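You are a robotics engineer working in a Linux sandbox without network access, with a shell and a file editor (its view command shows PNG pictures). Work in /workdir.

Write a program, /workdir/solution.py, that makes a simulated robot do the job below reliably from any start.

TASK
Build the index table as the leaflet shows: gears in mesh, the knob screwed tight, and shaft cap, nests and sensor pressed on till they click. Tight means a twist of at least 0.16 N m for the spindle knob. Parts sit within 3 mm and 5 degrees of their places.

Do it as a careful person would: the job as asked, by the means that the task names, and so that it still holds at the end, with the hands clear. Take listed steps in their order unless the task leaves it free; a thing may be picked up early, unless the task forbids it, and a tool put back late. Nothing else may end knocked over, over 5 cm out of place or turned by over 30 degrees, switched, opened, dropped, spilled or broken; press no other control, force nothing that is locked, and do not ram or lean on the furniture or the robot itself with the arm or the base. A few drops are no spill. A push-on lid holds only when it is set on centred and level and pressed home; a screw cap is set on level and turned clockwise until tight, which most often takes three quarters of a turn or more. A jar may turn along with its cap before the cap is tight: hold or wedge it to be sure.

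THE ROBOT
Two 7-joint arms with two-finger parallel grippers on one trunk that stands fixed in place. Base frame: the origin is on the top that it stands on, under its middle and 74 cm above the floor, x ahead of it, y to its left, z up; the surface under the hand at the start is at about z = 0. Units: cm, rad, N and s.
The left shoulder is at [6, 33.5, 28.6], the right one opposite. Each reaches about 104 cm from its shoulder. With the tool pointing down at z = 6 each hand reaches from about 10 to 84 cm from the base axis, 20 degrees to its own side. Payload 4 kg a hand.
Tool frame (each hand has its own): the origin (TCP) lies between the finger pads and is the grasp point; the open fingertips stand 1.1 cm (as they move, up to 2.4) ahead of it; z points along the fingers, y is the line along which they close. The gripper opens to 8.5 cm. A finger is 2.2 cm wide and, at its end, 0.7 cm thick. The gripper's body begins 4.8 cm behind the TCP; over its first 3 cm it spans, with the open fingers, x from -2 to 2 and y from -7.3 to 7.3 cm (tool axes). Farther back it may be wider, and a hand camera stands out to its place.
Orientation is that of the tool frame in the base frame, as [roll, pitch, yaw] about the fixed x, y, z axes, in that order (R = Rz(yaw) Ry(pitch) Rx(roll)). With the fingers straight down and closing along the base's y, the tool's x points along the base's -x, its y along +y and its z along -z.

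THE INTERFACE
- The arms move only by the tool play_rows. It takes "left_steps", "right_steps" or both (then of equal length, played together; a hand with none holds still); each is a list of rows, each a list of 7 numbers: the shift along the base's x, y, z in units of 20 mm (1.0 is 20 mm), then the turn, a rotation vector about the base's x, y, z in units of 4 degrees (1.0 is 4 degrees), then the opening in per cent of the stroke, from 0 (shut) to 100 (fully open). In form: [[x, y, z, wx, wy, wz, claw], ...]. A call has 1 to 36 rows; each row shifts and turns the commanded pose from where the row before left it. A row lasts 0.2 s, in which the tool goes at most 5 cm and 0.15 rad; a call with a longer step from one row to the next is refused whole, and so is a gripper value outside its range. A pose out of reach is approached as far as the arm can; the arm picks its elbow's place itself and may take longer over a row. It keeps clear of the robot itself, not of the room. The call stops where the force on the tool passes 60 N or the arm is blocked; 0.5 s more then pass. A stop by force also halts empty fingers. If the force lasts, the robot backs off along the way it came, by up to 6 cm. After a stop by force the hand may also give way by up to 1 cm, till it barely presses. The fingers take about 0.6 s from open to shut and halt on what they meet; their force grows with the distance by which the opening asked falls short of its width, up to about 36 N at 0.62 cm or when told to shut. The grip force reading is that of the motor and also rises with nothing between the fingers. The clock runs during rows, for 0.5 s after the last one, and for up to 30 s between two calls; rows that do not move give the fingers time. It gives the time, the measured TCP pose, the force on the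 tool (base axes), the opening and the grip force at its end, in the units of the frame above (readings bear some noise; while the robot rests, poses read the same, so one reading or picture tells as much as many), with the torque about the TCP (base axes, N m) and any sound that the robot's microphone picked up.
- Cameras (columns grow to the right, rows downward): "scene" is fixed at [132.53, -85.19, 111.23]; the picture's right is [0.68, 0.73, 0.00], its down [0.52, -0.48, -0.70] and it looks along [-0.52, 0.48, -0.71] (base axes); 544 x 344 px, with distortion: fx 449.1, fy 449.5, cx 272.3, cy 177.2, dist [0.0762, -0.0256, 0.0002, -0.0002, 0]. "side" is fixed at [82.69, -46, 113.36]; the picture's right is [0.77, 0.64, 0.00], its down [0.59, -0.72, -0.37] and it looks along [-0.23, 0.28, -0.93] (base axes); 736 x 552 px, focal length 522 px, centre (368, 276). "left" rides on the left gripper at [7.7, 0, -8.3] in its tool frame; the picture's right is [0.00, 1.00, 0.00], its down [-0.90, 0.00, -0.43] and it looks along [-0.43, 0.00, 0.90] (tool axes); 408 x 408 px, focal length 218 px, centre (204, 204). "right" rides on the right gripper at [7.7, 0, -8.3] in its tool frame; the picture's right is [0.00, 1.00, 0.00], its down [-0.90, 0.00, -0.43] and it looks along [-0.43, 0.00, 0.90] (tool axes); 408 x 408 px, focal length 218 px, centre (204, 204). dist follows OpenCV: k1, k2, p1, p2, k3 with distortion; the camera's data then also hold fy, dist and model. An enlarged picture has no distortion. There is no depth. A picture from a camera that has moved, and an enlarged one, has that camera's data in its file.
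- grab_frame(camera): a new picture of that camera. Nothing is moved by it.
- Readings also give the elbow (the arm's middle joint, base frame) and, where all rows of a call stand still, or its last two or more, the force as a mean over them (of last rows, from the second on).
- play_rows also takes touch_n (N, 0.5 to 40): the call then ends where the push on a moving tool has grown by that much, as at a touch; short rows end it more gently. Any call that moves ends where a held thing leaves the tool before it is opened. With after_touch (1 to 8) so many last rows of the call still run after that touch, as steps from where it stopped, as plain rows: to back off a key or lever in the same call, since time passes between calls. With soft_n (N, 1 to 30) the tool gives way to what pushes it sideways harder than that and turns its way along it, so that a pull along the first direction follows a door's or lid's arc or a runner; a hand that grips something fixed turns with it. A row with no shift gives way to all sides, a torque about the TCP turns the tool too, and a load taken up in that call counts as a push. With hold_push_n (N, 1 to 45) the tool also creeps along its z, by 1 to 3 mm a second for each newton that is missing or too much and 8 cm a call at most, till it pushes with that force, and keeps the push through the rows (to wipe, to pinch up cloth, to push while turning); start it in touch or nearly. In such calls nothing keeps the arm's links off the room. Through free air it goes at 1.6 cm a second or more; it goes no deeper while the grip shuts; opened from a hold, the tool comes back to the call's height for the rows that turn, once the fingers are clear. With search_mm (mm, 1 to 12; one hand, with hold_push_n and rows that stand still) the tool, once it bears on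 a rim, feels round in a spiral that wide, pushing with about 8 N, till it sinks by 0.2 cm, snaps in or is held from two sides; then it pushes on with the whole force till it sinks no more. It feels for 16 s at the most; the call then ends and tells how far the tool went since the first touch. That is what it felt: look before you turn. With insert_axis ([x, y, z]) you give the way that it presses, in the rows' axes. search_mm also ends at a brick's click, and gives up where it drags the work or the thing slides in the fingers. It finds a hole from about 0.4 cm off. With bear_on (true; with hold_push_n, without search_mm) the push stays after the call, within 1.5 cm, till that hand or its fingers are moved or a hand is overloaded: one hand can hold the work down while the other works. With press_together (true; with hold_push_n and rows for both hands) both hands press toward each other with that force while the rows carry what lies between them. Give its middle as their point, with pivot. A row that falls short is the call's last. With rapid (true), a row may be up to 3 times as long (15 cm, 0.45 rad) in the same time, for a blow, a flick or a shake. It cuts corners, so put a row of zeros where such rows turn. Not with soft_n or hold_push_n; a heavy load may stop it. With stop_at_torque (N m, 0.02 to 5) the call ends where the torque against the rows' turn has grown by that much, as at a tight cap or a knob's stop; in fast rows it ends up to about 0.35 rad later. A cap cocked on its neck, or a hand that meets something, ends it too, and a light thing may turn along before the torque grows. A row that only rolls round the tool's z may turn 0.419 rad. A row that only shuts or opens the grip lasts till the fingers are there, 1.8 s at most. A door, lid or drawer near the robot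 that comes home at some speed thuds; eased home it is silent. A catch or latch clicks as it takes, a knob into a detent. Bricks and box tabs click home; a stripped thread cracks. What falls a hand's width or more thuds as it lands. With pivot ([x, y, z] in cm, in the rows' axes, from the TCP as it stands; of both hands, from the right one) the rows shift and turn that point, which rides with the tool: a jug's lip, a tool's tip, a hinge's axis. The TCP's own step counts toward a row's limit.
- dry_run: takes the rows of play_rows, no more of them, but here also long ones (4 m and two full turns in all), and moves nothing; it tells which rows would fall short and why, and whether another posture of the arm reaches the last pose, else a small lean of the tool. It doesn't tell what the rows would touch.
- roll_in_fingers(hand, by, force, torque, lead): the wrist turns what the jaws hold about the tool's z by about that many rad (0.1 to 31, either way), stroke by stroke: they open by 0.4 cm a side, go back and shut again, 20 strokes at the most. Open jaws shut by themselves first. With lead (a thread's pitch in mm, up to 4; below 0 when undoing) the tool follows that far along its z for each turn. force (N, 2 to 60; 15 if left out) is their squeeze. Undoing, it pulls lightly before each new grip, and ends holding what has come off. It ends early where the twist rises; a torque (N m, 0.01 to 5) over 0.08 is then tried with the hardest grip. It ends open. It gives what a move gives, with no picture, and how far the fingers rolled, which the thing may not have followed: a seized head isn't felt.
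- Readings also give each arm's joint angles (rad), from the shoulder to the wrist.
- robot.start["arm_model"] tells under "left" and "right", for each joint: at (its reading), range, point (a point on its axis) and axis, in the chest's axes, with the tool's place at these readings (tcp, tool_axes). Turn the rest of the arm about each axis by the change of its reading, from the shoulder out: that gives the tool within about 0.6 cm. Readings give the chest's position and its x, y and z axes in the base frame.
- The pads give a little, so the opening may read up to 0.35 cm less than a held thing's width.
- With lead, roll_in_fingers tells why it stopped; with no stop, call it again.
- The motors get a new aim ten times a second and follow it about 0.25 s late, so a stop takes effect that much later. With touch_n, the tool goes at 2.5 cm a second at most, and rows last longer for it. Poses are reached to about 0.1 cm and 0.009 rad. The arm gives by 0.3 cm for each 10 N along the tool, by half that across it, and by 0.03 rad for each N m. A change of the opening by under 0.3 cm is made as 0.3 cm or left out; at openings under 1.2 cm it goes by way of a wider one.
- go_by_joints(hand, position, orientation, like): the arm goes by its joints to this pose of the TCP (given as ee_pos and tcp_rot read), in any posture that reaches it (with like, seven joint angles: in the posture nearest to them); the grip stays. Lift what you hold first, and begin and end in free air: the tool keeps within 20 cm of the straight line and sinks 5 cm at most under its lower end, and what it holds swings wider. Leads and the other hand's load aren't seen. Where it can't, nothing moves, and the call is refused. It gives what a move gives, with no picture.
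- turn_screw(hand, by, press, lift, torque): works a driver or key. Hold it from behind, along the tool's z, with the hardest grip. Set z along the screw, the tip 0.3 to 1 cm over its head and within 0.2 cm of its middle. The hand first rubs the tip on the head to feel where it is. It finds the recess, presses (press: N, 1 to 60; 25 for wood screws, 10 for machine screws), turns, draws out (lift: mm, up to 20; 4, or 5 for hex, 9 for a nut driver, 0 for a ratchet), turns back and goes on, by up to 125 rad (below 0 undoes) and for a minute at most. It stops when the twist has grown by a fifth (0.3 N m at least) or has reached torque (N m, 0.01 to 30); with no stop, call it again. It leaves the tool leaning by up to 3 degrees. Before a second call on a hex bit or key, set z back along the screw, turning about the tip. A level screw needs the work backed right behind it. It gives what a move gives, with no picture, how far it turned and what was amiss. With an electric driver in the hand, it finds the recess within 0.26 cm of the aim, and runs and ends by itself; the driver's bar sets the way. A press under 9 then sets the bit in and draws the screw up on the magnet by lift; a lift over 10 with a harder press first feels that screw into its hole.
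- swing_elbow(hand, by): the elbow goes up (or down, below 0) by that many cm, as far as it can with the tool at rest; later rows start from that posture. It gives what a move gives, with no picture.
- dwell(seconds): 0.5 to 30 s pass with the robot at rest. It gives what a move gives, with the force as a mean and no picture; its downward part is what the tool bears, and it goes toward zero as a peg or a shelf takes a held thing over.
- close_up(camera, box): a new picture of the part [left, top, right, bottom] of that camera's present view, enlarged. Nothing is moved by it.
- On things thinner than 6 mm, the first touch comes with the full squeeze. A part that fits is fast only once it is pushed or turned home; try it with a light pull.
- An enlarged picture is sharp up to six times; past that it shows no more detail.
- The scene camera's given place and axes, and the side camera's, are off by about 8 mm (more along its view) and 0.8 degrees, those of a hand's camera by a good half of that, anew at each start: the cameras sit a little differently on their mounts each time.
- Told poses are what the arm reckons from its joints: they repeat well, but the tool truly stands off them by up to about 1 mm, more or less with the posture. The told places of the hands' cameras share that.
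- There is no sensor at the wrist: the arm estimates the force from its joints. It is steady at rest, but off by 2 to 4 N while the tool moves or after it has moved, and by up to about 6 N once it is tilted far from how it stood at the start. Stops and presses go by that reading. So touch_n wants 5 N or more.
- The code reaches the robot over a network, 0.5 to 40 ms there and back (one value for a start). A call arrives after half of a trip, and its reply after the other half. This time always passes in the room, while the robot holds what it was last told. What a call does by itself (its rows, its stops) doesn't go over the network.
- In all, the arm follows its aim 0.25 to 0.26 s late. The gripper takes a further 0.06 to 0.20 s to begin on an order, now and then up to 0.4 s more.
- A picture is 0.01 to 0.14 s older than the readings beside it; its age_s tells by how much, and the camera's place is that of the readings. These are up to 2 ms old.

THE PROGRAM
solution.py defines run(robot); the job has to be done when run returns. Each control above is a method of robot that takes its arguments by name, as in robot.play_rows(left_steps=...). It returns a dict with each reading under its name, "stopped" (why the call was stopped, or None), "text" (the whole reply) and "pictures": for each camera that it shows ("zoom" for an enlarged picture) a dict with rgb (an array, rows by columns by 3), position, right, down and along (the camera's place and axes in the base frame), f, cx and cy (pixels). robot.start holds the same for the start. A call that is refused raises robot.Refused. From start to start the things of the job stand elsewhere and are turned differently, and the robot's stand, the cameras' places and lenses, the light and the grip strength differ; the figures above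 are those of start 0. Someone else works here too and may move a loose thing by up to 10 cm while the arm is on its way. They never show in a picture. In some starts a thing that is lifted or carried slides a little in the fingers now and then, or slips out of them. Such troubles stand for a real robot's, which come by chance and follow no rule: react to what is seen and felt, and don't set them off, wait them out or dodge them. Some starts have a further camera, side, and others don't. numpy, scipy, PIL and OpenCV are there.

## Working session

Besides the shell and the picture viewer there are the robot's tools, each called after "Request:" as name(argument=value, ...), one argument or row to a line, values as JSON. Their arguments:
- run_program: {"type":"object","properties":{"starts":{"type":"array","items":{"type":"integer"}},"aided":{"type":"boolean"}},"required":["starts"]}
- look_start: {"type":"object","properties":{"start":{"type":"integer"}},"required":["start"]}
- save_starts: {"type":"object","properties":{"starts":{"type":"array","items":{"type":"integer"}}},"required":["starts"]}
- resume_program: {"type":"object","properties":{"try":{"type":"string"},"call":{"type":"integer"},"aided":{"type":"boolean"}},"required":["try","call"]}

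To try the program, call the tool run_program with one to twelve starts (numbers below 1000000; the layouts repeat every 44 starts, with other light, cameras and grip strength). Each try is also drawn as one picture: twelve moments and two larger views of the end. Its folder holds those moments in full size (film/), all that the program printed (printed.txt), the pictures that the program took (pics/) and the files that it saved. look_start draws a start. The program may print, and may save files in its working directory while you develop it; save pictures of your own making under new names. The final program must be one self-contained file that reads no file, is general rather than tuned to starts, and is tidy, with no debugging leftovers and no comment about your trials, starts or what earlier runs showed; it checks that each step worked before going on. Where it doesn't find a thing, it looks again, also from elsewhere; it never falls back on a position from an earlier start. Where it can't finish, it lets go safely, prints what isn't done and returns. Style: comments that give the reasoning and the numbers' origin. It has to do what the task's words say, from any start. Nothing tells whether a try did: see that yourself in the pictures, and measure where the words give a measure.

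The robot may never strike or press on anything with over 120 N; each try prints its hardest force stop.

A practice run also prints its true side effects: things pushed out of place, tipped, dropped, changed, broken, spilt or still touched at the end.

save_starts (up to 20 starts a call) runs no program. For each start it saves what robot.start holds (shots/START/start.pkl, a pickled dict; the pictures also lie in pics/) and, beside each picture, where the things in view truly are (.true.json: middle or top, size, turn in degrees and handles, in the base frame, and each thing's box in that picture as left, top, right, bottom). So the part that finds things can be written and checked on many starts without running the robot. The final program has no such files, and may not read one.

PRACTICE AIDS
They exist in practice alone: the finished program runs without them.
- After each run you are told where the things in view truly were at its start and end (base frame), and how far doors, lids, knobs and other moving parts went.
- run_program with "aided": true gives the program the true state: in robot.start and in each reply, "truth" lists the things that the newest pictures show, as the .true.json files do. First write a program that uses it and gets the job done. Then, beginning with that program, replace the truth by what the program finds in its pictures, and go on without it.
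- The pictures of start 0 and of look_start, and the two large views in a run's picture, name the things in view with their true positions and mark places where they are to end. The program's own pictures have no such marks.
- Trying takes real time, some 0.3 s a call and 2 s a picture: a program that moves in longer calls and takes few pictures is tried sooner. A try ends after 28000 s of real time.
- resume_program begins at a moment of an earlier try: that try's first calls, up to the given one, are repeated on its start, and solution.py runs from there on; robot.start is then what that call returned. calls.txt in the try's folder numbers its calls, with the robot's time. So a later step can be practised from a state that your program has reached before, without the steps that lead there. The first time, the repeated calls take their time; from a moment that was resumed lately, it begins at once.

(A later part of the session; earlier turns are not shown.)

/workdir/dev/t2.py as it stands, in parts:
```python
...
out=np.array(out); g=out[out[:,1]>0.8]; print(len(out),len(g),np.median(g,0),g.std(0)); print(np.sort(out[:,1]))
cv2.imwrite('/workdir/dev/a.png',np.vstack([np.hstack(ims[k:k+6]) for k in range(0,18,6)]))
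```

Request:
run_program(
  starts=[206,207,208,209,210,211,212,213,214,215,216,217],
  aided=false,
)

```text
start 206: the program ran to its end; ended at 772 s after 335 calls; force stops 0; side effects: none; picture: runs/029_start206/film.png
truly, at the start (base frame, cm): bearing middle [42.1, -38.5, 0.5], turned 63.0 degrees; large gear middle [64.9, -37.0, 2.6], turned 144.0 degrees; small gear middle [53.5, -28.6, 0.7], turned 61.0 degrees; index disc middle [27.1, -1.6, 1.2], turned 31.0 degrees; collar middle [29.3, -38.6, 0.5], turned -37.0 degrees; shaft cap middle [47.7, -11.5, 0.7], turned -119.0 degrees; spindle knob middle [50.2, -18.5, 1.0], turned -180.0 degrees; position sensor middle [49.4, -37.8, 2.3], turned 32.0 degrees; workpiece nest middle [-1.3, -13.1, 0.9], turned 130.0 degrees; workpiece nest middle [14.4, 11.7, 0.9], turned -74.0 degrees; workpiece nest middle [14.5, -21.2, 0.9], turned 49.0 degrees; workpiece nest middle [17.7, -30.7, 0.9], turned -174.0 degrees; leaflet middle [58.1, -2.0, 13.3], turned -44.0 degrees
truly, at the end (base frame, cm): bearing middle [33.2, -20.5, 3.5], turned 129.0 degrees; large gear middle [33.2, -20.5, 6.6], turned 138.0 degrees; small gear middle [38.4, -25.7, 4.5], turned 46.0 degrees; index disc middle [33.2, -20.5, 8.2], turned -45.0 degrees; collar middle [33.2, -20.5, 9.8], turned -79.0 degrees; shaft cap middle [38.4, -25.7, 6.0], turned -179.0 degrees; spindle knob middle [33.2, -20.5, 11.5], turned 143.0 degrees; position sensor middle [23.7, -19.4, 5.9], turned -159.0 degrees; workpiece nest middle [37.0, -24.2, 8.7], turned 161.0 degrees; workpiece nest middle [36.9, -16.7, 8.7], turned -132.0 degrees; workpiece nest middle [29.5, -16.8, 8.7], turned -64.0 degrees; workpiece nest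 middle [29.5, -24.3, 8.7], turned 80.0 degrees; leaflet middle [58.1, -2.0, 13.3], turned -44.0 degrees
The index table is built.

start 207: the program ran to its end; ended at 807 s after 348 calls; force stops 0; side effects: none; picture: runs/029_start207/film.png
truly, at the start (base frame, cm): bearing middle [14.8, 21.3, 0.5], turned -126.0 degrees; large gear middle [38.0, -14.3, 2.6], turned -62.0 degrees; small gear middle [7.4, 15.3, 0.7], turned 0.0 degrees; index disc middle [37.0, 42.6, 1.2], turned -95.0 degrees; collar middle [24.7, 1.2, 0.5], turned -32.0 degrees; shaft cap middle [22.8, -9.8, 0.7], turned 141.0 degrees; spindle knob middle [15.4, 5.9, 1.0], turned 21.0 degrees; position sensor middle [21.6, -18.2, 2.3], turned 96.0 degrees; workpiece nest middle [10.6, 58.5, 0.9], turned -98.0 degrees; workpiece nest middle [45.1, 58.4, 0.9], turned 99.0 degrees; workpiece nest middle [18.7, 36.7, 0.9], turned 44.0 degrees; workpiece nest middle [20.0, 59.9, 0.9], turned 98.0 degrees; leaflet middle [60.1, 25.3, 13.3], turned -96.0 degrees
truly, at the end (base frame, cm): bearing middle [29.0, 22.0, 3.5], turned -36.0 degrees; large gear middle [29.0, 22.0, 6.6], turned 1.0 degrees; small gear middle [29.0, 14.6, 4.5], turned 62.0 degrees; index disc middle [29.0, 22.1, 8.2], turned -180.0 degrees; collar middle [29.0, 22.0, 9.8], turned 7.0 degrees; shaft cap middle [29.0, 14.7, 6.0], turned 155.0 degrees; spindle knob middle [29.0, 22.0, 11.5], turned 19.0 degrees; position sensor middle [23.0, 29.5, 5.9], turned 178.0 degrees; workpiece nest middle [23.7, 22.0, 8.7], turned 74.0 degrees; workpiece nest middle [34.3, 22.1, 8.7], turned 48.0 degrees; workpiece nest middle [29.1, 16.8, 8.7], turned -100.0 degrees; workpiece nest middle [29.0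, 27.4, 8.7], turned -14.0 degrees
The index table is built.

start 208: the program ran to its end; ended at 851 s after 345 calls; force stops 0; side effects: none; picture: runs/029_start208/film.png
truly, at the start (base frame, cm): bearing middle [25.1, 0.5, 0.5], turned 47.0 degrees; large gear middle [37.0, -16.7, 2.6], turned -33.0 degrees; small gear middle [14.5, 9.9, 0.7], turned -166.0 degrees; index disc middle [35.3, 44.9, 1.2], turned -177.0 degrees; collar middle [41.1, -5.2, 0.5], turned 179.0 degrees; shaft cap middle [37.8, 6.9, 0.7], turned 52.0 degrees; spindle knob middle [15.5, 19.6, 1.0], turned -88.0 degrees; position sensor middle [18.6, -15.9, 2.3], turned 154.0 degrees; workpiece nest middle [16.4, 30.0, 0.9], turned 161.0 degrees; workpiece nest middle [19.0, 37.4, 0.9], turned -40.0 degrees; workpiece nest middle [25.9, 67.0, 0.9], turned 76.0 degrees; workpiece nest middle [38.5, 66.9, 0.9], turned 62.0 degrees; leaflet middle [56.3, 11.9, 13.3], turned -90.0 degrees
truly, at the end (base frame, cm): bearing middle [29.0, 22.0, 3.5], turned 79.0 degrees; large gear middle [29.0, 22.0, 6.6], turned 0.0 degrees; small gear middle [29.0, 14.6, 4.5], turned -91.0 degrees; index disc middle [28.9, 21.9, 8.2], turned -180.0 degrees; collar middle [29.0, 21.9, 9.8], turned -154.0 degrees; shaft cap middle [29.0, 14.7, 6.0], turned 13.0 degrees; spindle knob middle [29.0, 22.0, 11.5], turned -41.0 degrees; position sensor middle [23.0, 29.5, 5.9], turned -124.0 degrees; workpiece nest middle [28.9, 27.2, 8.7], turned 176.0 degrees; workpiece nest middle [34.2, 21.9, 8.7], turned -171.0 degrees; workpiece nest middle [28.9, 16.6, 8.7], turned -37.0 degrees; workpiece nest middle [23.6, 21.9, 8.7], turned -18.0 degrees
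The index table is built.

start 209: the program ran to its end; ended at 1108 s after 473 calls; force stops 0; side effects: none; picture: runs/029_start209/film.png
truly, at the start (base frame, cm): bearing middle [3.5, -70.1, 0.5], turned -55.0 degrees; large gear middle [9.1, -57.4, 2.6], turned 88.0 degrees; small gear middle [22.4, -66.5, 0.7], turned 53.0 degrees; index disc middle [27.0, -1.2, 1.2], turned 90.0 degrees; collar middle [28.9, -38.8, 0.5], turned -47.0 degrees; shaft cap middle [25.4, -47.6, 0.7], turned -147.0 degrees; spindle knob middle [33.9, -65.0, 1.0], turned -6.0 degrees; position sensor middle [40.2, -49.4, 2.3], turned -121.0 degrees; workpiece nest middle [7.4, -19.7, 0.9], turned 85.0 degrees; workpiece nest middle [6.1, 10.6, 0.9], turned -165.0 degrees; workpiece nest middle [34.3, 12.5, 0.9], turned -86.0 degrees; workpiece nest middle [1.6, -11.0, 0.9], turned 96.0 degrees; leaflet middle [50.0, -25.0, 13.3], turned -92.0 degrees
truly, at the end (base frame, cm): bearing middle [23.9, -23.0, 3.5], turned 45.0 degrees; large gear middle [24.0, -23.1, 6.6], turned -90.0 degrees; small gear middle [24.0, -30.3, 4.5], turned 116.0 degrees; index disc middle [24.0, -23.1, 8.2], turned 90.0 degrees; collar middle [24.0, -23.0, 9.8], turned 94.0 degrees; shaft cap middle [24.0, -30.3, 6.0], turned -138.0 degrees; spindle knob middle [24.0, -23.0, 11.5], turned 101.0 degrees; position sensor middle [18.0, -15.5, 5.9], turned 149.0 degrees; workpiece nest middle [24.0, -17.8, 8.7], turned -28.0 degrees; workpiece nest middle [29.3, -23.1, 8.7], turned 126.0 degrees; workpiece nest middle [24.0, -28.4, 8.7], turned -125.0 degrees; workpiece nest middle [18.7, -23.1, 8.7], turned 155.0 degrees
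Note: the fingers didn't get the bearing.
Note: the shaft cap can't be made out in the fingers.
Note: the shaft cap can't be made out in the fingers.
Note: the left arm was stopped on its way: stopped (left hand): the held thing left the tool; the commanded pose is now the measured one.
The index table is built.

start 210: the program ran to its end; ended at 986 s after 424 calls; force stops 0; side effects: none; picture: runs/029_start210/film.png
truly, at the start (base frame, cm): bearing middle [36.8, 2.2, 0.5], turned 50.0 degrees; large gear middle [35.6, -16.2, 2.6], turned 111.0 degrees; small gear middle [19.9, -17.9, 0.7], turned 129.0 degrees; index disc middle [26.7, 39.8, 1.2], turned -90.0 degrees; collar middle [38.8, 14.8, 0.5], turned 127.0 degrees; shaft cap middle [16.3, -26.4, 0.7], turned -127.0 degrees; spindle knob middle [38.7, 31.8, 1.0], turned 166.0 degrees; position sensor middle [30.2, -26.5, 2.3], turned 16.0 degrees; workpiece nest middle [9.4, 19.2, 0.9], turned 4.0 degrees; workpiece nest middle [22.2, 58.3, 0.9], turned -104.0 degrees; workpiece nest middle [7.3, 54.2, 0.9], turned 149.0 degrees; workpiece nest middle [30.3, 51.7, 0.9], turned 133.0 degrees; leaflet middle [54.8, 20.2, 13.3], turned -96.0 degrees
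truly, at the end (base frame, cm): bearing middle [24.0, 17.0, 3.5], turned -11.0 degrees; large gear middle [24.0, 16.9, 6.6], turned -177.0 degrees; small gear middle [24.0, 9.6, 4.5], turned 104.0 degrees; index disc middle [24.0, 16.9, 8.2], turned -90.0 degrees; collar middle [24.1, 17.0, 9.8], turned 134.0 degrees; shaft cap middle [24.0, 9.7, 6.0], turned 165.0 degrees; spindle knob middle [24.0, 17.0, 11.5], turned 122.0 degrees; position sensor middle [18.0, 24.5, 5.9], turned -91.0 degrees; workpiece nest middle [29.3, 16.9, 8.7], turned -176.0 degrees; workpiece nest middle [18.7, 17.0, 8.7], turned 128.0 degrees; workpiece nest middle [24.0, 22.2, 8.7], turned -99.0 degrees; workpiece nest middle [24.0, 11.6, 8.7], turned 52.0 degrees
Note: the large gear has to be taken another way.
Note: the fingers didn't get the nest.
The index table is built.

start 211: the program ran to its end; ended at 767 s after 337 calls; force stops 0; side effects: none; picture: runs/029_start211/film.png
truly, at the start (base frame, cm): bearing middle [13.8, 8.9, 0.5], turned -3.0 degrees; large gear middle [23.4, -24.7, 2.6], turned -114.0 degrees; small gear middle [43.0, 9.5, 0.7], turned -15.0 degrees; index disc middle [32.0, 45.8, 1.2], turned 6.0 degrees; collar middle [42.5, 28.1, 0.5], turned 160.0 degrees; shaft cap middle [23.5, -5.9, 0.7], turned -6.0 degrees; spindle knob middle [15.2, 20.1, 1.0], turned -165.0 degrees; position sensor middle [40.2, -24.9, 2.3], turned 163.0 degrees; workpiece nest middle [19.9, 48.2, 0.9], turned -83.0 degrees; workpiece nest middle [44.5, 67.6, 0.9], turned -9.0 degrees; workpiece nest middle [25.0, 67.6, 0.9], turned 114.0 degrees; workpiece nest middle [22.1, 59.5, 0.9], turned -124.0 degrees; leaflet middle [58.2, 31.3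, 13.3], turned -87.0 degrees
truly, at the end (base frame, cm): bearing middle [29.0, 22.0, 3.5], turned 21.0 degrees; large gear middle [29.0, 22.0, 6.6], turned -91.0 degrees; small gear middle [29.0, 14.6, 4.5], turned -40.0 degrees; index disc middle [29.0, 21.9, 8.2], turned -91.0 degrees; collar middle [29.0, 22.0, 9.8], turned 148.0 degrees; shaft cap middle [29.0, 14.7, 6.0], turned 24.0 degrees; spindle knob middle [29.0, 22.0, 11.5], turned -132.0 degrees; position sensor middle [23.0, 29.5, 5.9], turned -93.0 degrees; workpiece nest middle [29.0, 27.2, 8.7], turned -173.0 degrees; workpiece nest middle [28.9, 16.6, 8.7], turned -112.0 degrees; workpiece nest middle [23.7, 22.0, 8.7], turned 21.0 degrees; workpiece nest middle [34.3, 21.9, 8.7], turned 146.0 degrees
Note: the large gear has to be taken another way.
Note: the left hand was stopped on its way up.
The index table is built.

start 212: the program ran to its end; ended at 784 s after 337 calls; force stops 0; side effects: none; picture: runs/029_start212/film.png
truly, at the start (base frame, cm): bearing middle [54.2, -51.4, 0.5], turned -77.0 degrees; large gear middle [68.6, -32.4, 2.6], turned 144.0 degrees; small gear middle [21.3, -27.8, 0.7], turned 129.0 degrees; index disc middle [21.2, 4.2, 1.2], turned -38.0 degrees; collar middle [25.2, -35.1, 0.5], turned 16.0 degrees; shaft cap middle [48.2, -47.8, 0.7], turned -122.0 degrees; spindle knob middle [45.1, -37.5, 1.0], turned -4.0 degrees; position sensor middle [69.8, -54.8, 2.3], turned 178.0 degrees; workpiece nest middle [42.8, -5.4, 0.9], turned 145.0 degrees; workpiece nest middle [13.2, -26.7, 0.9], turned 52.0 degrees; workpiece nest middle [7.4, 17.6, 0.9], turned -31.0 degrees; workpiece nest middle [-4.1, -18.4, 0.9], turned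 -47.0 degrees; leaflet middle [57.5, -0.3, 13.3], turned -45.0 degrees
truly, at the end (base frame, cm): bearing middle [33.3, -20.5, 3.5], turned -28.0 degrees; large gear middle [33.3, -20.5, 6.6], turned 136.0 degrees; small gear middle [38.4, -25.7, 4.5], turned 58.0 degrees; index disc middle [33.3, -20.4, 8.2], turned -44.0 degrees; collar middle [33.2, -20.5, 9.8], turned 31.0 degrees; shaft cap middle [38.4, -25.7, 6.0], turned -84.0 degrees; spindle knob middle [33.2, -20.5, 11.5], turned 44.0 degrees; position sensor middle [23.7, -19.4, 5.9], turned -1.0 degrees; workpiece nest middle [36.9, -16.6, 8.7], turned 161.0 degrees; workpiece nest middle [37.1, -24.1, 8.7], turned -73.0 degrees; workpiece nest middle [29.6, -24.2, 8.7], turned -149.0 degrees; workpiece nest middle [29.5, -16.7, 8.7], turned -47.0 degrees; leaflet middle [57.5, -0.3, 13.3], turned -45.0 degrees
Note: the fingers didn't get the nest.
The index table is built.

start 213: the program ran to its end; ended at 825 s after 342 calls; force stops 0; side effects: none; picture: runs/029_start213/film.png
truly, at the start (base frame, cm): bearing middle [11.6, 24.2, 0.5], turned 81.0 degrees; large gear middle [17.1, -2.8, 2.6], turned -61.0 degrees; small gear middle [19.4, 30.2, 0.7], turned -166.0 degrees; index disc middle [67.7, 37.9, 1.2], turned 26.0 degrees; collar middle [-5.6, 14.5, 0.5], turned -76.0 degrees; shaft cap middle [4.2, -15.3, 0.7], turned -103.0 degrees; spindle knob middle [22.4, 7.6, 1.0], turned -21.0 degrees; position sensor middle [25.3, -10.7, 2.3], turned 29.0 degrees; workpiece nest middle [49.3, 46.3, 0.9], turned 68.0 degrees; workpiece nest middle [32.8, 40.2, 0.9], turned -135.0 degrees; workpiece nest middle [43.9, 35.1, 0.9], turned 75.0 degrees;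 workpiece nest middle [57.9, 48.9, 0.9], turned 1.0 degrees; leaflet middle [55.3, 0.8, 13.3], turned -131.0 degrees
truly, at the end (base frame, cm): bearing middle [36.1, 23.3, 3.5], turned -153.0 degrees; large gear middle [36.1, 23.3, 6.6], turned -46.0 degrees; small gear middle [30.8, 18.2, 4.5], turned -26.0 degrees; index disc middle [36.0, 23.3, 8.2], turned 43.0 degrees; collar middle [36.1, 23.3, 9.8], turned 74.0 degrees; shaft cap middle [30.9, 18.2, 6.0], turned 17.0 degrees; spindle knob middle [36.1, 23.3, 11.5], turned -24.0 degrees; position sensor middle [37.1, 32.9, 5.9], turned 179.0 degrees; workpiece nest middle [32.4, 27.2, 8.7], turned 45.0 degrees; workpiece nest middle [32.2, 19.7, 8.7], turned -107.0 degrees; workpiece nest middle [39.7, 19.5, 8.7], turned -12.0 degrees; workpiece nest middle [39.9, 27.0, 8.7], turned -7.0 degrees
The index table is built.

start 214: the program ran to its end; ended at 981 s after 449 calls; force stops 0; side effects: none; picture: runs/029_start214/film.png
truly, at the start (base frame, cm): bearing middle [8.4, -66.7, 0.5], turned -137.0 degrees; large gear middle [32.4, -66.4, 2.6], turned -164.0 degrees; small gear middle [18.9, -70.1, 0.7], turned 18.0 degrees; index disc middle [40.4, 7.5, 1.2], turned 4.0 degrees; collar middle [37.5, -38.3, 0.5], turned -118.0 degrees; shaft cap middle [12.0, -38.9, 0.7], turned 41.0 degrees; spindle knob middle [22.8, -53.3, 1.0], turned 67.0 degrees; position sensor middle [38.2, -43.9, 2.3], turned 12.0 degrees; workpiece nest middle [39.5, -7.5, 0.9], turned -44.0 degrees; workpiece nest middle [4.4, -17.7, 0.9], turned -123.0 degrees; workpiece nest middle [28.4, 21.9, 0.9], turned -99.0 degrees; workpiece nest middle [40.0, -17.9, 0.9], turned 35.0 degrees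; leaflet middle [56.8, -28.0, 13.3], turned -91.0 degrees
truly, at the end (base frame, cm): bearing middle [24.0, -23.0, 3.5], turned -7.0 degrees; large gear middle [24.0, -23.0, 6.6], turned -90.0 degrees; small gear middle [24.0, -30.4, 4.5], turned 115.0 degrees; index disc middle [24.0, -23.0, 8.2], turned 1.0 degrees; collar middle [24.0, -23.1, 9.8], turned 2.0 degrees; shaft cap middle [24.0, -30.3, 6.0], turned 70.0 degrees; spindle knob middle [24.0, -23.0, 11.5], turned 173.0 degrees; position sensor middle [18.0, -15.5, 5.9], turned 110.0 degrees; workpiece nest middle [24.0, -28.3, 8.7], turned -74.0 degrees; workpiece nest middle [29.3, -22.9, 8.7], turned 6.0 degrees; workpiece nest middle [23.9, -17.7, 8.7], turned -136.0 degrees; workpiece nest middle [18.7, -23.1, 8.7], turned 48.0 degrees
The index table is built.

start 215: the program ran to its end; ended at 1034 s after 436 calls; force stops 0; side effects: none; picture: runs/029_start215/film.png
truly, at the start (base frame, cm): bearing middle [28.6, -0.7, 0.5], turned 132.0 degrees; large gear middle [25.2, -32.1, 2.6], turned 81.0 degrees; small gear middle [1.4, 11.7, 0.7], turned -44.0 degrees; index disc middle [24.3, 38.9, 1.2], turned 69.0 degrees; collar middle [15.2, -11.2, 0.5], turned 166.0 degrees; shaft cap middle [7.6, 1.7, 0.7], turned 104.0 degrees; spindle knob middle [22.6, -9.2, 1.0], turned 22.0 degrees; position sensor middle [1.1, -14.6, 2.3], turned -112.0 degrees; workpiece nest middle [10.5, 41.4, 0.9], turned 154.0 degrees; workpiece nest middle [23.6, 59.9, 0.9], turned 59.0 degrees; workpiece nest middle [4.9, 20.9, 0.9], turned 131.0 degrees; workpiece nest middle [-4.6, 54.7, 0.9], turned 26.0 degrees; leaflet middle [49.5, 14.8, 13.3], turned -93.0 degrees
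truly, at the end (base frame, cm): bearing middle [19.0, 17.0, 3.5], turned 98.0 degrees; large gear middle [19.0, 17.0, 6.6], turned 178.0 degrees; small gear middle [19.0, 9.6, 4.5], turned -37.0 degrees; index disc middle [19.0, 17.0, 8.2], turned 178.0 degrees; collar middle [19.0, 17.0, 9.8], turned -74.0 degrees; shaft cap middle [19.0, 9.7, 6.0], turned -165.0 degrees; spindle knob middle [19.0, 17.0, 11.5], turned 44.0 degrees; position sensor middle [13.0, 24.5, 5.9], turned -143.0 degrees; workpiece nest middle [18.8, 11.7, 8.7], turned 40.0 degrees; workpiece nest middle [19.1, 22.3, 8.7], turned -48.0 degrees; workpiece nest middle [24.3, 16.9, 8.7], turned -34.0 degrees; workpiece nest middle [13.7, 17.2, 8.7], turned -133.0 degrees
The index table is built.

start 216: the program ran to its end; ended at 975 s after 425 calls; force stops 0; side effects: none; picture: runs/029_start216/film.png
truly, at the start (base frame, cm): bearing middle [37.5, -20.4, 0.5], turned 23.0 degrees; large gear middle [43.2, -62.0, 2.6], turned 79.0 degrees; small gear middle [22.0, -50.2, 0.7], turned -152.0 degrees; index disc middle [22.8, 14.0, 1.2], turned -178.0 degrees; collar middle [11.8, -59.5, 0.5], turned 160.0 degrees; shaft cap middle [13.7, -36.1, 0.7], turned 166.0 degrees; spindle knob middle [31.2, -48.8, 1.0], turned 60.0 degrees; position sensor middle [19.7, -64.4, 2.3], turned 57.0 degrees; workpiece nest middle [30.9, -4.2, 0.9], turned 25.0 degrees; workpiece nest middle [19.9, -5.1, 0.9], turned 166.0 degrees; workpiece nest middle [13.5, -23.1, 0.9], turned 57.0 degrees; workpiece nest middle [-2.3, -16.5, 0.9], turned -114.0 degrees; leaflet middle [54.8, -28.7, 13.3], turned -91.0 degrees
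truly, at the end (base frame, cm): bearing middle [24.0, -23.0, 3.5], turned -29.0 degrees; large gear middle [24.0, -23.0, 6.6], turned 179.0 degrees; small gear middle [24.0, -30.4, 4.5], turned -118.0 degrees; index disc middle [23.9, -23.0, 8.2], turned 89.0 degrees; collar middle [24.0, -23.0, 9.8], turned -24.0 degrees; shaft cap middle [24.0, -30.3, 6.0], turned 112.0 degrees; spindle knob middle [24.0, -23.0, 11.5], turned 146.0 degrees; position sensor middle [18.0, -15.5, 5.9], turned -159.0 degrees; workpiece nest middle [23.9, -28.3, 8.7], turned 1.0 degrees; workpiece nest middle [18.6, -22.9, 8.7], turned -174.0 degrees; workpiece nest middle [24.0, -17.7, 8.7], turned -123.0 degrees; workpiece nest middle [29.2, -23.0, 8.7], turned -82.0 degrees
Note: the fingers didn't get the nest.
Note: no arm can take the nest.
The index table is built.

start 217: the program ran to its end; ended at 792 s after 354 calls; force stops 0; side effects: none; picture: runs/029_start217/film.png
truly, at the start (base frame, cm): bearing middle [54.1, -20.7, 0.5], turned 82.0 degrees; large gear middle [68.0, -46.7, 2.6], turned -57.0 degrees; small gear middle [24.6, -33.4, 0.7], turned -142.0 degrees; index disc middle [21.4, -1.3, 1.2], turned -44.0 degrees; collar middle [58.3, -28.0, 0.5], turned 112.0 degrees; shaft cap middle [52.0, -39.6, 0.7], turned -43.0 degrees; spindle knob middle [46.7, -37.3, 1.0], turned -170.0 degrees; position sensor middle [38.3, -38.7, 2.3], turned -95.0 degrees; workpiece nest middle [6.1, 6.3, 0.9], turned 49.0 degrees; workpiece nest middle [-0.3, -20.8, 0.9], turned -73.0 degrees; workpiece nest middle [1.9, -11.0, 0.9], turned -114.0 degrees; workpiece nest middle [16.5, 15.5, 0.9], turned 128.0 degrees; leaflet middle [54.4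, 3.7, 13.3], turned -48.0 degrees
truly, at the end (base frame, cm): bearing middle [33.3, -20.5, 3.5], turned 123.0 degrees; large gear middle [33.3, -20.5, 6.6], turned -46.0 degrees; small gear middle [38.5, -25.7, 4.5], turned -88.0 degrees; index disc middle [33.3, -20.6, 8.2], turned -45.0 degrees; collar middle [33.2, -20.5, 9.8], turned 130.0 degrees; shaft cap middle [38.4, -25.7, 6.0], turned -21.0 degrees; spindle knob middle [33.2, -20.5, 11.5], turned -137.0 degrees; position sensor middle [23.7, -19.4, 5.9], turned 107.0 degrees; workpiece nest middle [29.5, -24.3, 8.7], turned 34.0 degrees; workpiece nest middle [29.5, -16.8, 8.7], turned 151.0 degrees; workpiece nest middle [37.0, -16.8, 8.7], turned -110.0 degrees; workpiece nest middle [37.0, -24.3, 8.7], turned 45.0 degrees; leaflet middle [54.4, 3.7, 13.3], turned -48.0 degrees
The index table is built.
```

```bash
cd /workdir; ls runs/029_start209/pics | grep -v json | tr '\n' ' ' | head -c 3500; echo; cat dev/mont.py; cat dev/m1.py
```

```text
000_left.png 000_right.png 000_scene.png 000_side.png 004_zoom.png 005_zoom.png 010_zoom.png 011_zoom.png 014_zoom.png 015_zoom.png 017_zoom.png 018_zoom.png 023_zoom.png 024_zoom.png 027_zoom.png 028_zoom.png 031_zoom.png 032_zoom.png 034_zoom.png 035_zoom.png 036_right.png 037_zoom.png 038_zoom.png 039_zoom.png 040_zoom.png 043_right.png 044_zoom.png 045_zoom.png 046_zoom.png 047_zoom.png 048_zoom.png 049_zoom.png 050_zoom.png 053_right.png 057_right.png 058_zoom.png 059_zoom.png 063_right.png 064_zoom.png 071_right.png 072_zoom.png 076_right.png 077_zoom.png 099_left.png 100_zoom.png 108_zoom.png 115_zoom.png 119_right.png 120_zoom.png 121_zoom.png 141_left.png 142_zoom.png 143_zoom.png 151_zoom.png 157_zoom.png 158_zoom.png 162_right.png 163_zoom.png 182_left.png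 183_zoom.png 191_zoom.png 197_zoom.png 198_zoom.png 203_right.png 204_zoom.png 219_left.png 220_zoom.png 228_zoom.png 240_zoom.png 245_left.png 246_zoom.png 253_zoom.png 265_zoom.png 270_left.png 271_zoom.png 278_zoom.png 286_zoom.png 287_zoom.png 290_left.png 291_zoom.png 299_zoom.png 300_zoom.png 303_zoom.png 305_zoom.png 308_zoom.png 310_zoom.png 315_right.png 316_zoom.png 331_left.png 332_zoom.png 338_zoom.png 343_zoom.png 344_zoom.png 349_right.png 350_zoom.png 365_left.png 366_zoom.png 372_zoom.png 383_zoom.png 384_zoom.png 388_left.png 389_zoom.png 395_zoom.png 397_zoom.png 404_zoom.png 405_zoom.png 408_left.png 409_zoom.png 410_zoom.png 417_zoom.png 419_zoom.png 428_zoom.png 429_zoom.png 434_right.png 435_zoom.png 441_zoom.png 443_zoom.png 451_zoom.png 452_zoom.png 456_left.png 457_zoom.png 470_left.png 471_zoom.png 476_zoom.png 478_zoom.png 486_zoom.png 487_zoom.png 491_right.png 492_zoom.png 507_left.png 508_zoom.png 514_zoom.png 522_zoom.png 523_zoom.png 524_zoom.png 
"""mont.py cols size RUN:call ... -> a.png"""
import sys,cv2,numpy as np
from replay import records,decode
cols,S=int(sys.argv[1]),int(sys.argv[2]); cache={}; ims=[]
for a in sys.argv[3:]:
    run,i=a.split(':')
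    if run not in cache: cache[run]=[x for x in records('../runs/'+run) if not isinstance(x[2],str)]
    i=int(i)
    while not cache[run][i][2]["pictures"]: i+=1
    p=list(decode(cache[run][int(i)][2])['pictures'].values())[0]
    im=cv2.resize((255*(p['rgb'][...,::-1]/255)**.6).astype(np.uint8),(S,S),interpolation=cv2.INTER_AREA); cv2.putText(im,a[4:].replace('start',''),(3,14),0,.5,(0,255,255),1); ims.append(im)
while len(ims)%cols: ims.append(0*ims[0])
cv2.imwrite('a.png',np.vstack([np.hstack(ims[i:i+cols]) for i in range(0,len(ims),cols)]))
"""m1.py RUN : replays a run with its own build and dumps what identify and take looked at."""
import sys,os,numpy as np,pickle,importlib.util
os.environ['REPLAY']='1'
from replay import *
run=sys.argv[1]
spec=importlib.util.spec_from_file_location('sol','../runs/%s/solution.py'%run); S=importlib.util.module_from_spec(spec); sys.modules['sol']=S; spec.loader.exec_module(S)
S.log=lambda *a:None
out=[]; last={}
_view=S.Arm.view
def view(self,picture):
    v=_view(self,picture); v.args=(picture,self.mount.copy(),v.balls.copy(),[s.copy() for s in v.solids],None if self.bench_tint is None else self.bench_tint.copy()); last['v']=v; return v
S.Arm.view=view
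def pack(a): p=dict(a[0]); p['rgb']=cv2.imencode('.png',p['rgb'])[1]; return (p,)+a[1:]
_id=S.identify
def identify(arm,v,colour,pixel,width):
    n=S._n[0]; p=_id(arm,v,colour,pixel,width)
    if S._n[0]>n:
        out.append(dict(what='id',run=run,n=S._n[0],close=pack(last['v'].args),eye=v.pose.at.copy(),ray=v.ray(pixel),colour=colour,width=width,
            wanted=arm.bench.wanted and arm.bench.wanted.name,res=p and (p.kind.name,p.pose.at.copy(),p.pose.axes.copy())))
    return p
S.identify=identify
_ma=S.match_again
def ma(v,guess):
    r=_ma(v,guess)
    out.append(dict(what='look',run=run,n=S._n[0],close=pack(v.args),guess=(guess.kind.name,guess.pose.at.copy(),guess.pose.axes.copy()),fit=S.likeness(v,r) if r else 0,res=r and (guess.kind.name,r.pose.at.copy(),r.pose.axes.copy())))
    return r
S.match_again=ma
_st=S.search_top
def st(arm,middle,radius):
    b=arm.bench; pl=lambda p:(p.at.copy(),p.axes.copy())
    d=dict(what='top',run=run,n=S._n[0]+1,middle=middle.copy(),radius=radius,plate=pl(b.plate),leaflet=pl(b.leaflet),loose=[(p.kind.name,*pl(p.pose)) for p in b.loose],filled=[S.SEATS.index(s) for s in b.filled],turn=b.turn,wanted=b.wanted.name,zooms=[])
    z=arm.zoom
    def zoom(*a): v=z(*a); d['zooms'].append(pack(v.args)); return v
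    arm.zoom=zoom; n=len(b.loose)
    try: _st(arm,middle,radius)
    finally: del arm.zoom
    d['res']=[(p.kind.name,*pl(p.pose)) for p in b.loose[n:]]; out.append(d)
S.search_top=st
rb=Robot('../runs/'+run)
if len(sys.argv)>2: rb.log=rb.log[:int(sys.argv[2])]
try: S.run(rb)
except End as e: print(e)
os.makedirs('ids',exist_ok=True); pickle.dump(out,open('ids/%s.pkl'%run,'wb')); print(run,len(out))
```

```bash
cd /workdir; cat > dev/pm.py <<'E'
"""pm.py cols size RUN:name ... -> dev/a.png (from pics/)"""
import sys,cv2,glob,numpy as np
cols,S=int(sys.argv[1]),int(sys.argv[2]); ims=[]
for a in sys.argv[3:]:
    run,ns=a.split(':')
    lo,hi=(ns.split('-')*2)[:2]
    for f in sorted(glob.glob('/workdir/runs/%s/pics/*.png'%run)):
        n=int(f.split('/')[-1].split('_')[0])
        if int(lo)<=n<=int(hi):
            im=cv2.resize((255*(cv2.imread(f)/255)**.6).astype(np.uint8),(S,S),interpolation=cv2.INTER_AREA)
            cv2.putText(im,run[-3:]+':'+f.split('/')[-1][:-4],(3,14),0,.5,(0,255,255),1); ims.append(im)
while len(ims)%cols: ims.append(0*ims[0])
cv2.imwrite('/workdir/dev/a.png',np.vstack([np.hstack(ims[i:i+cols]) for i in range(0,len(ims),cols)]))
E
python dev/pm.py 5 260 029_start209:219-287
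```

```text
(no output)
```

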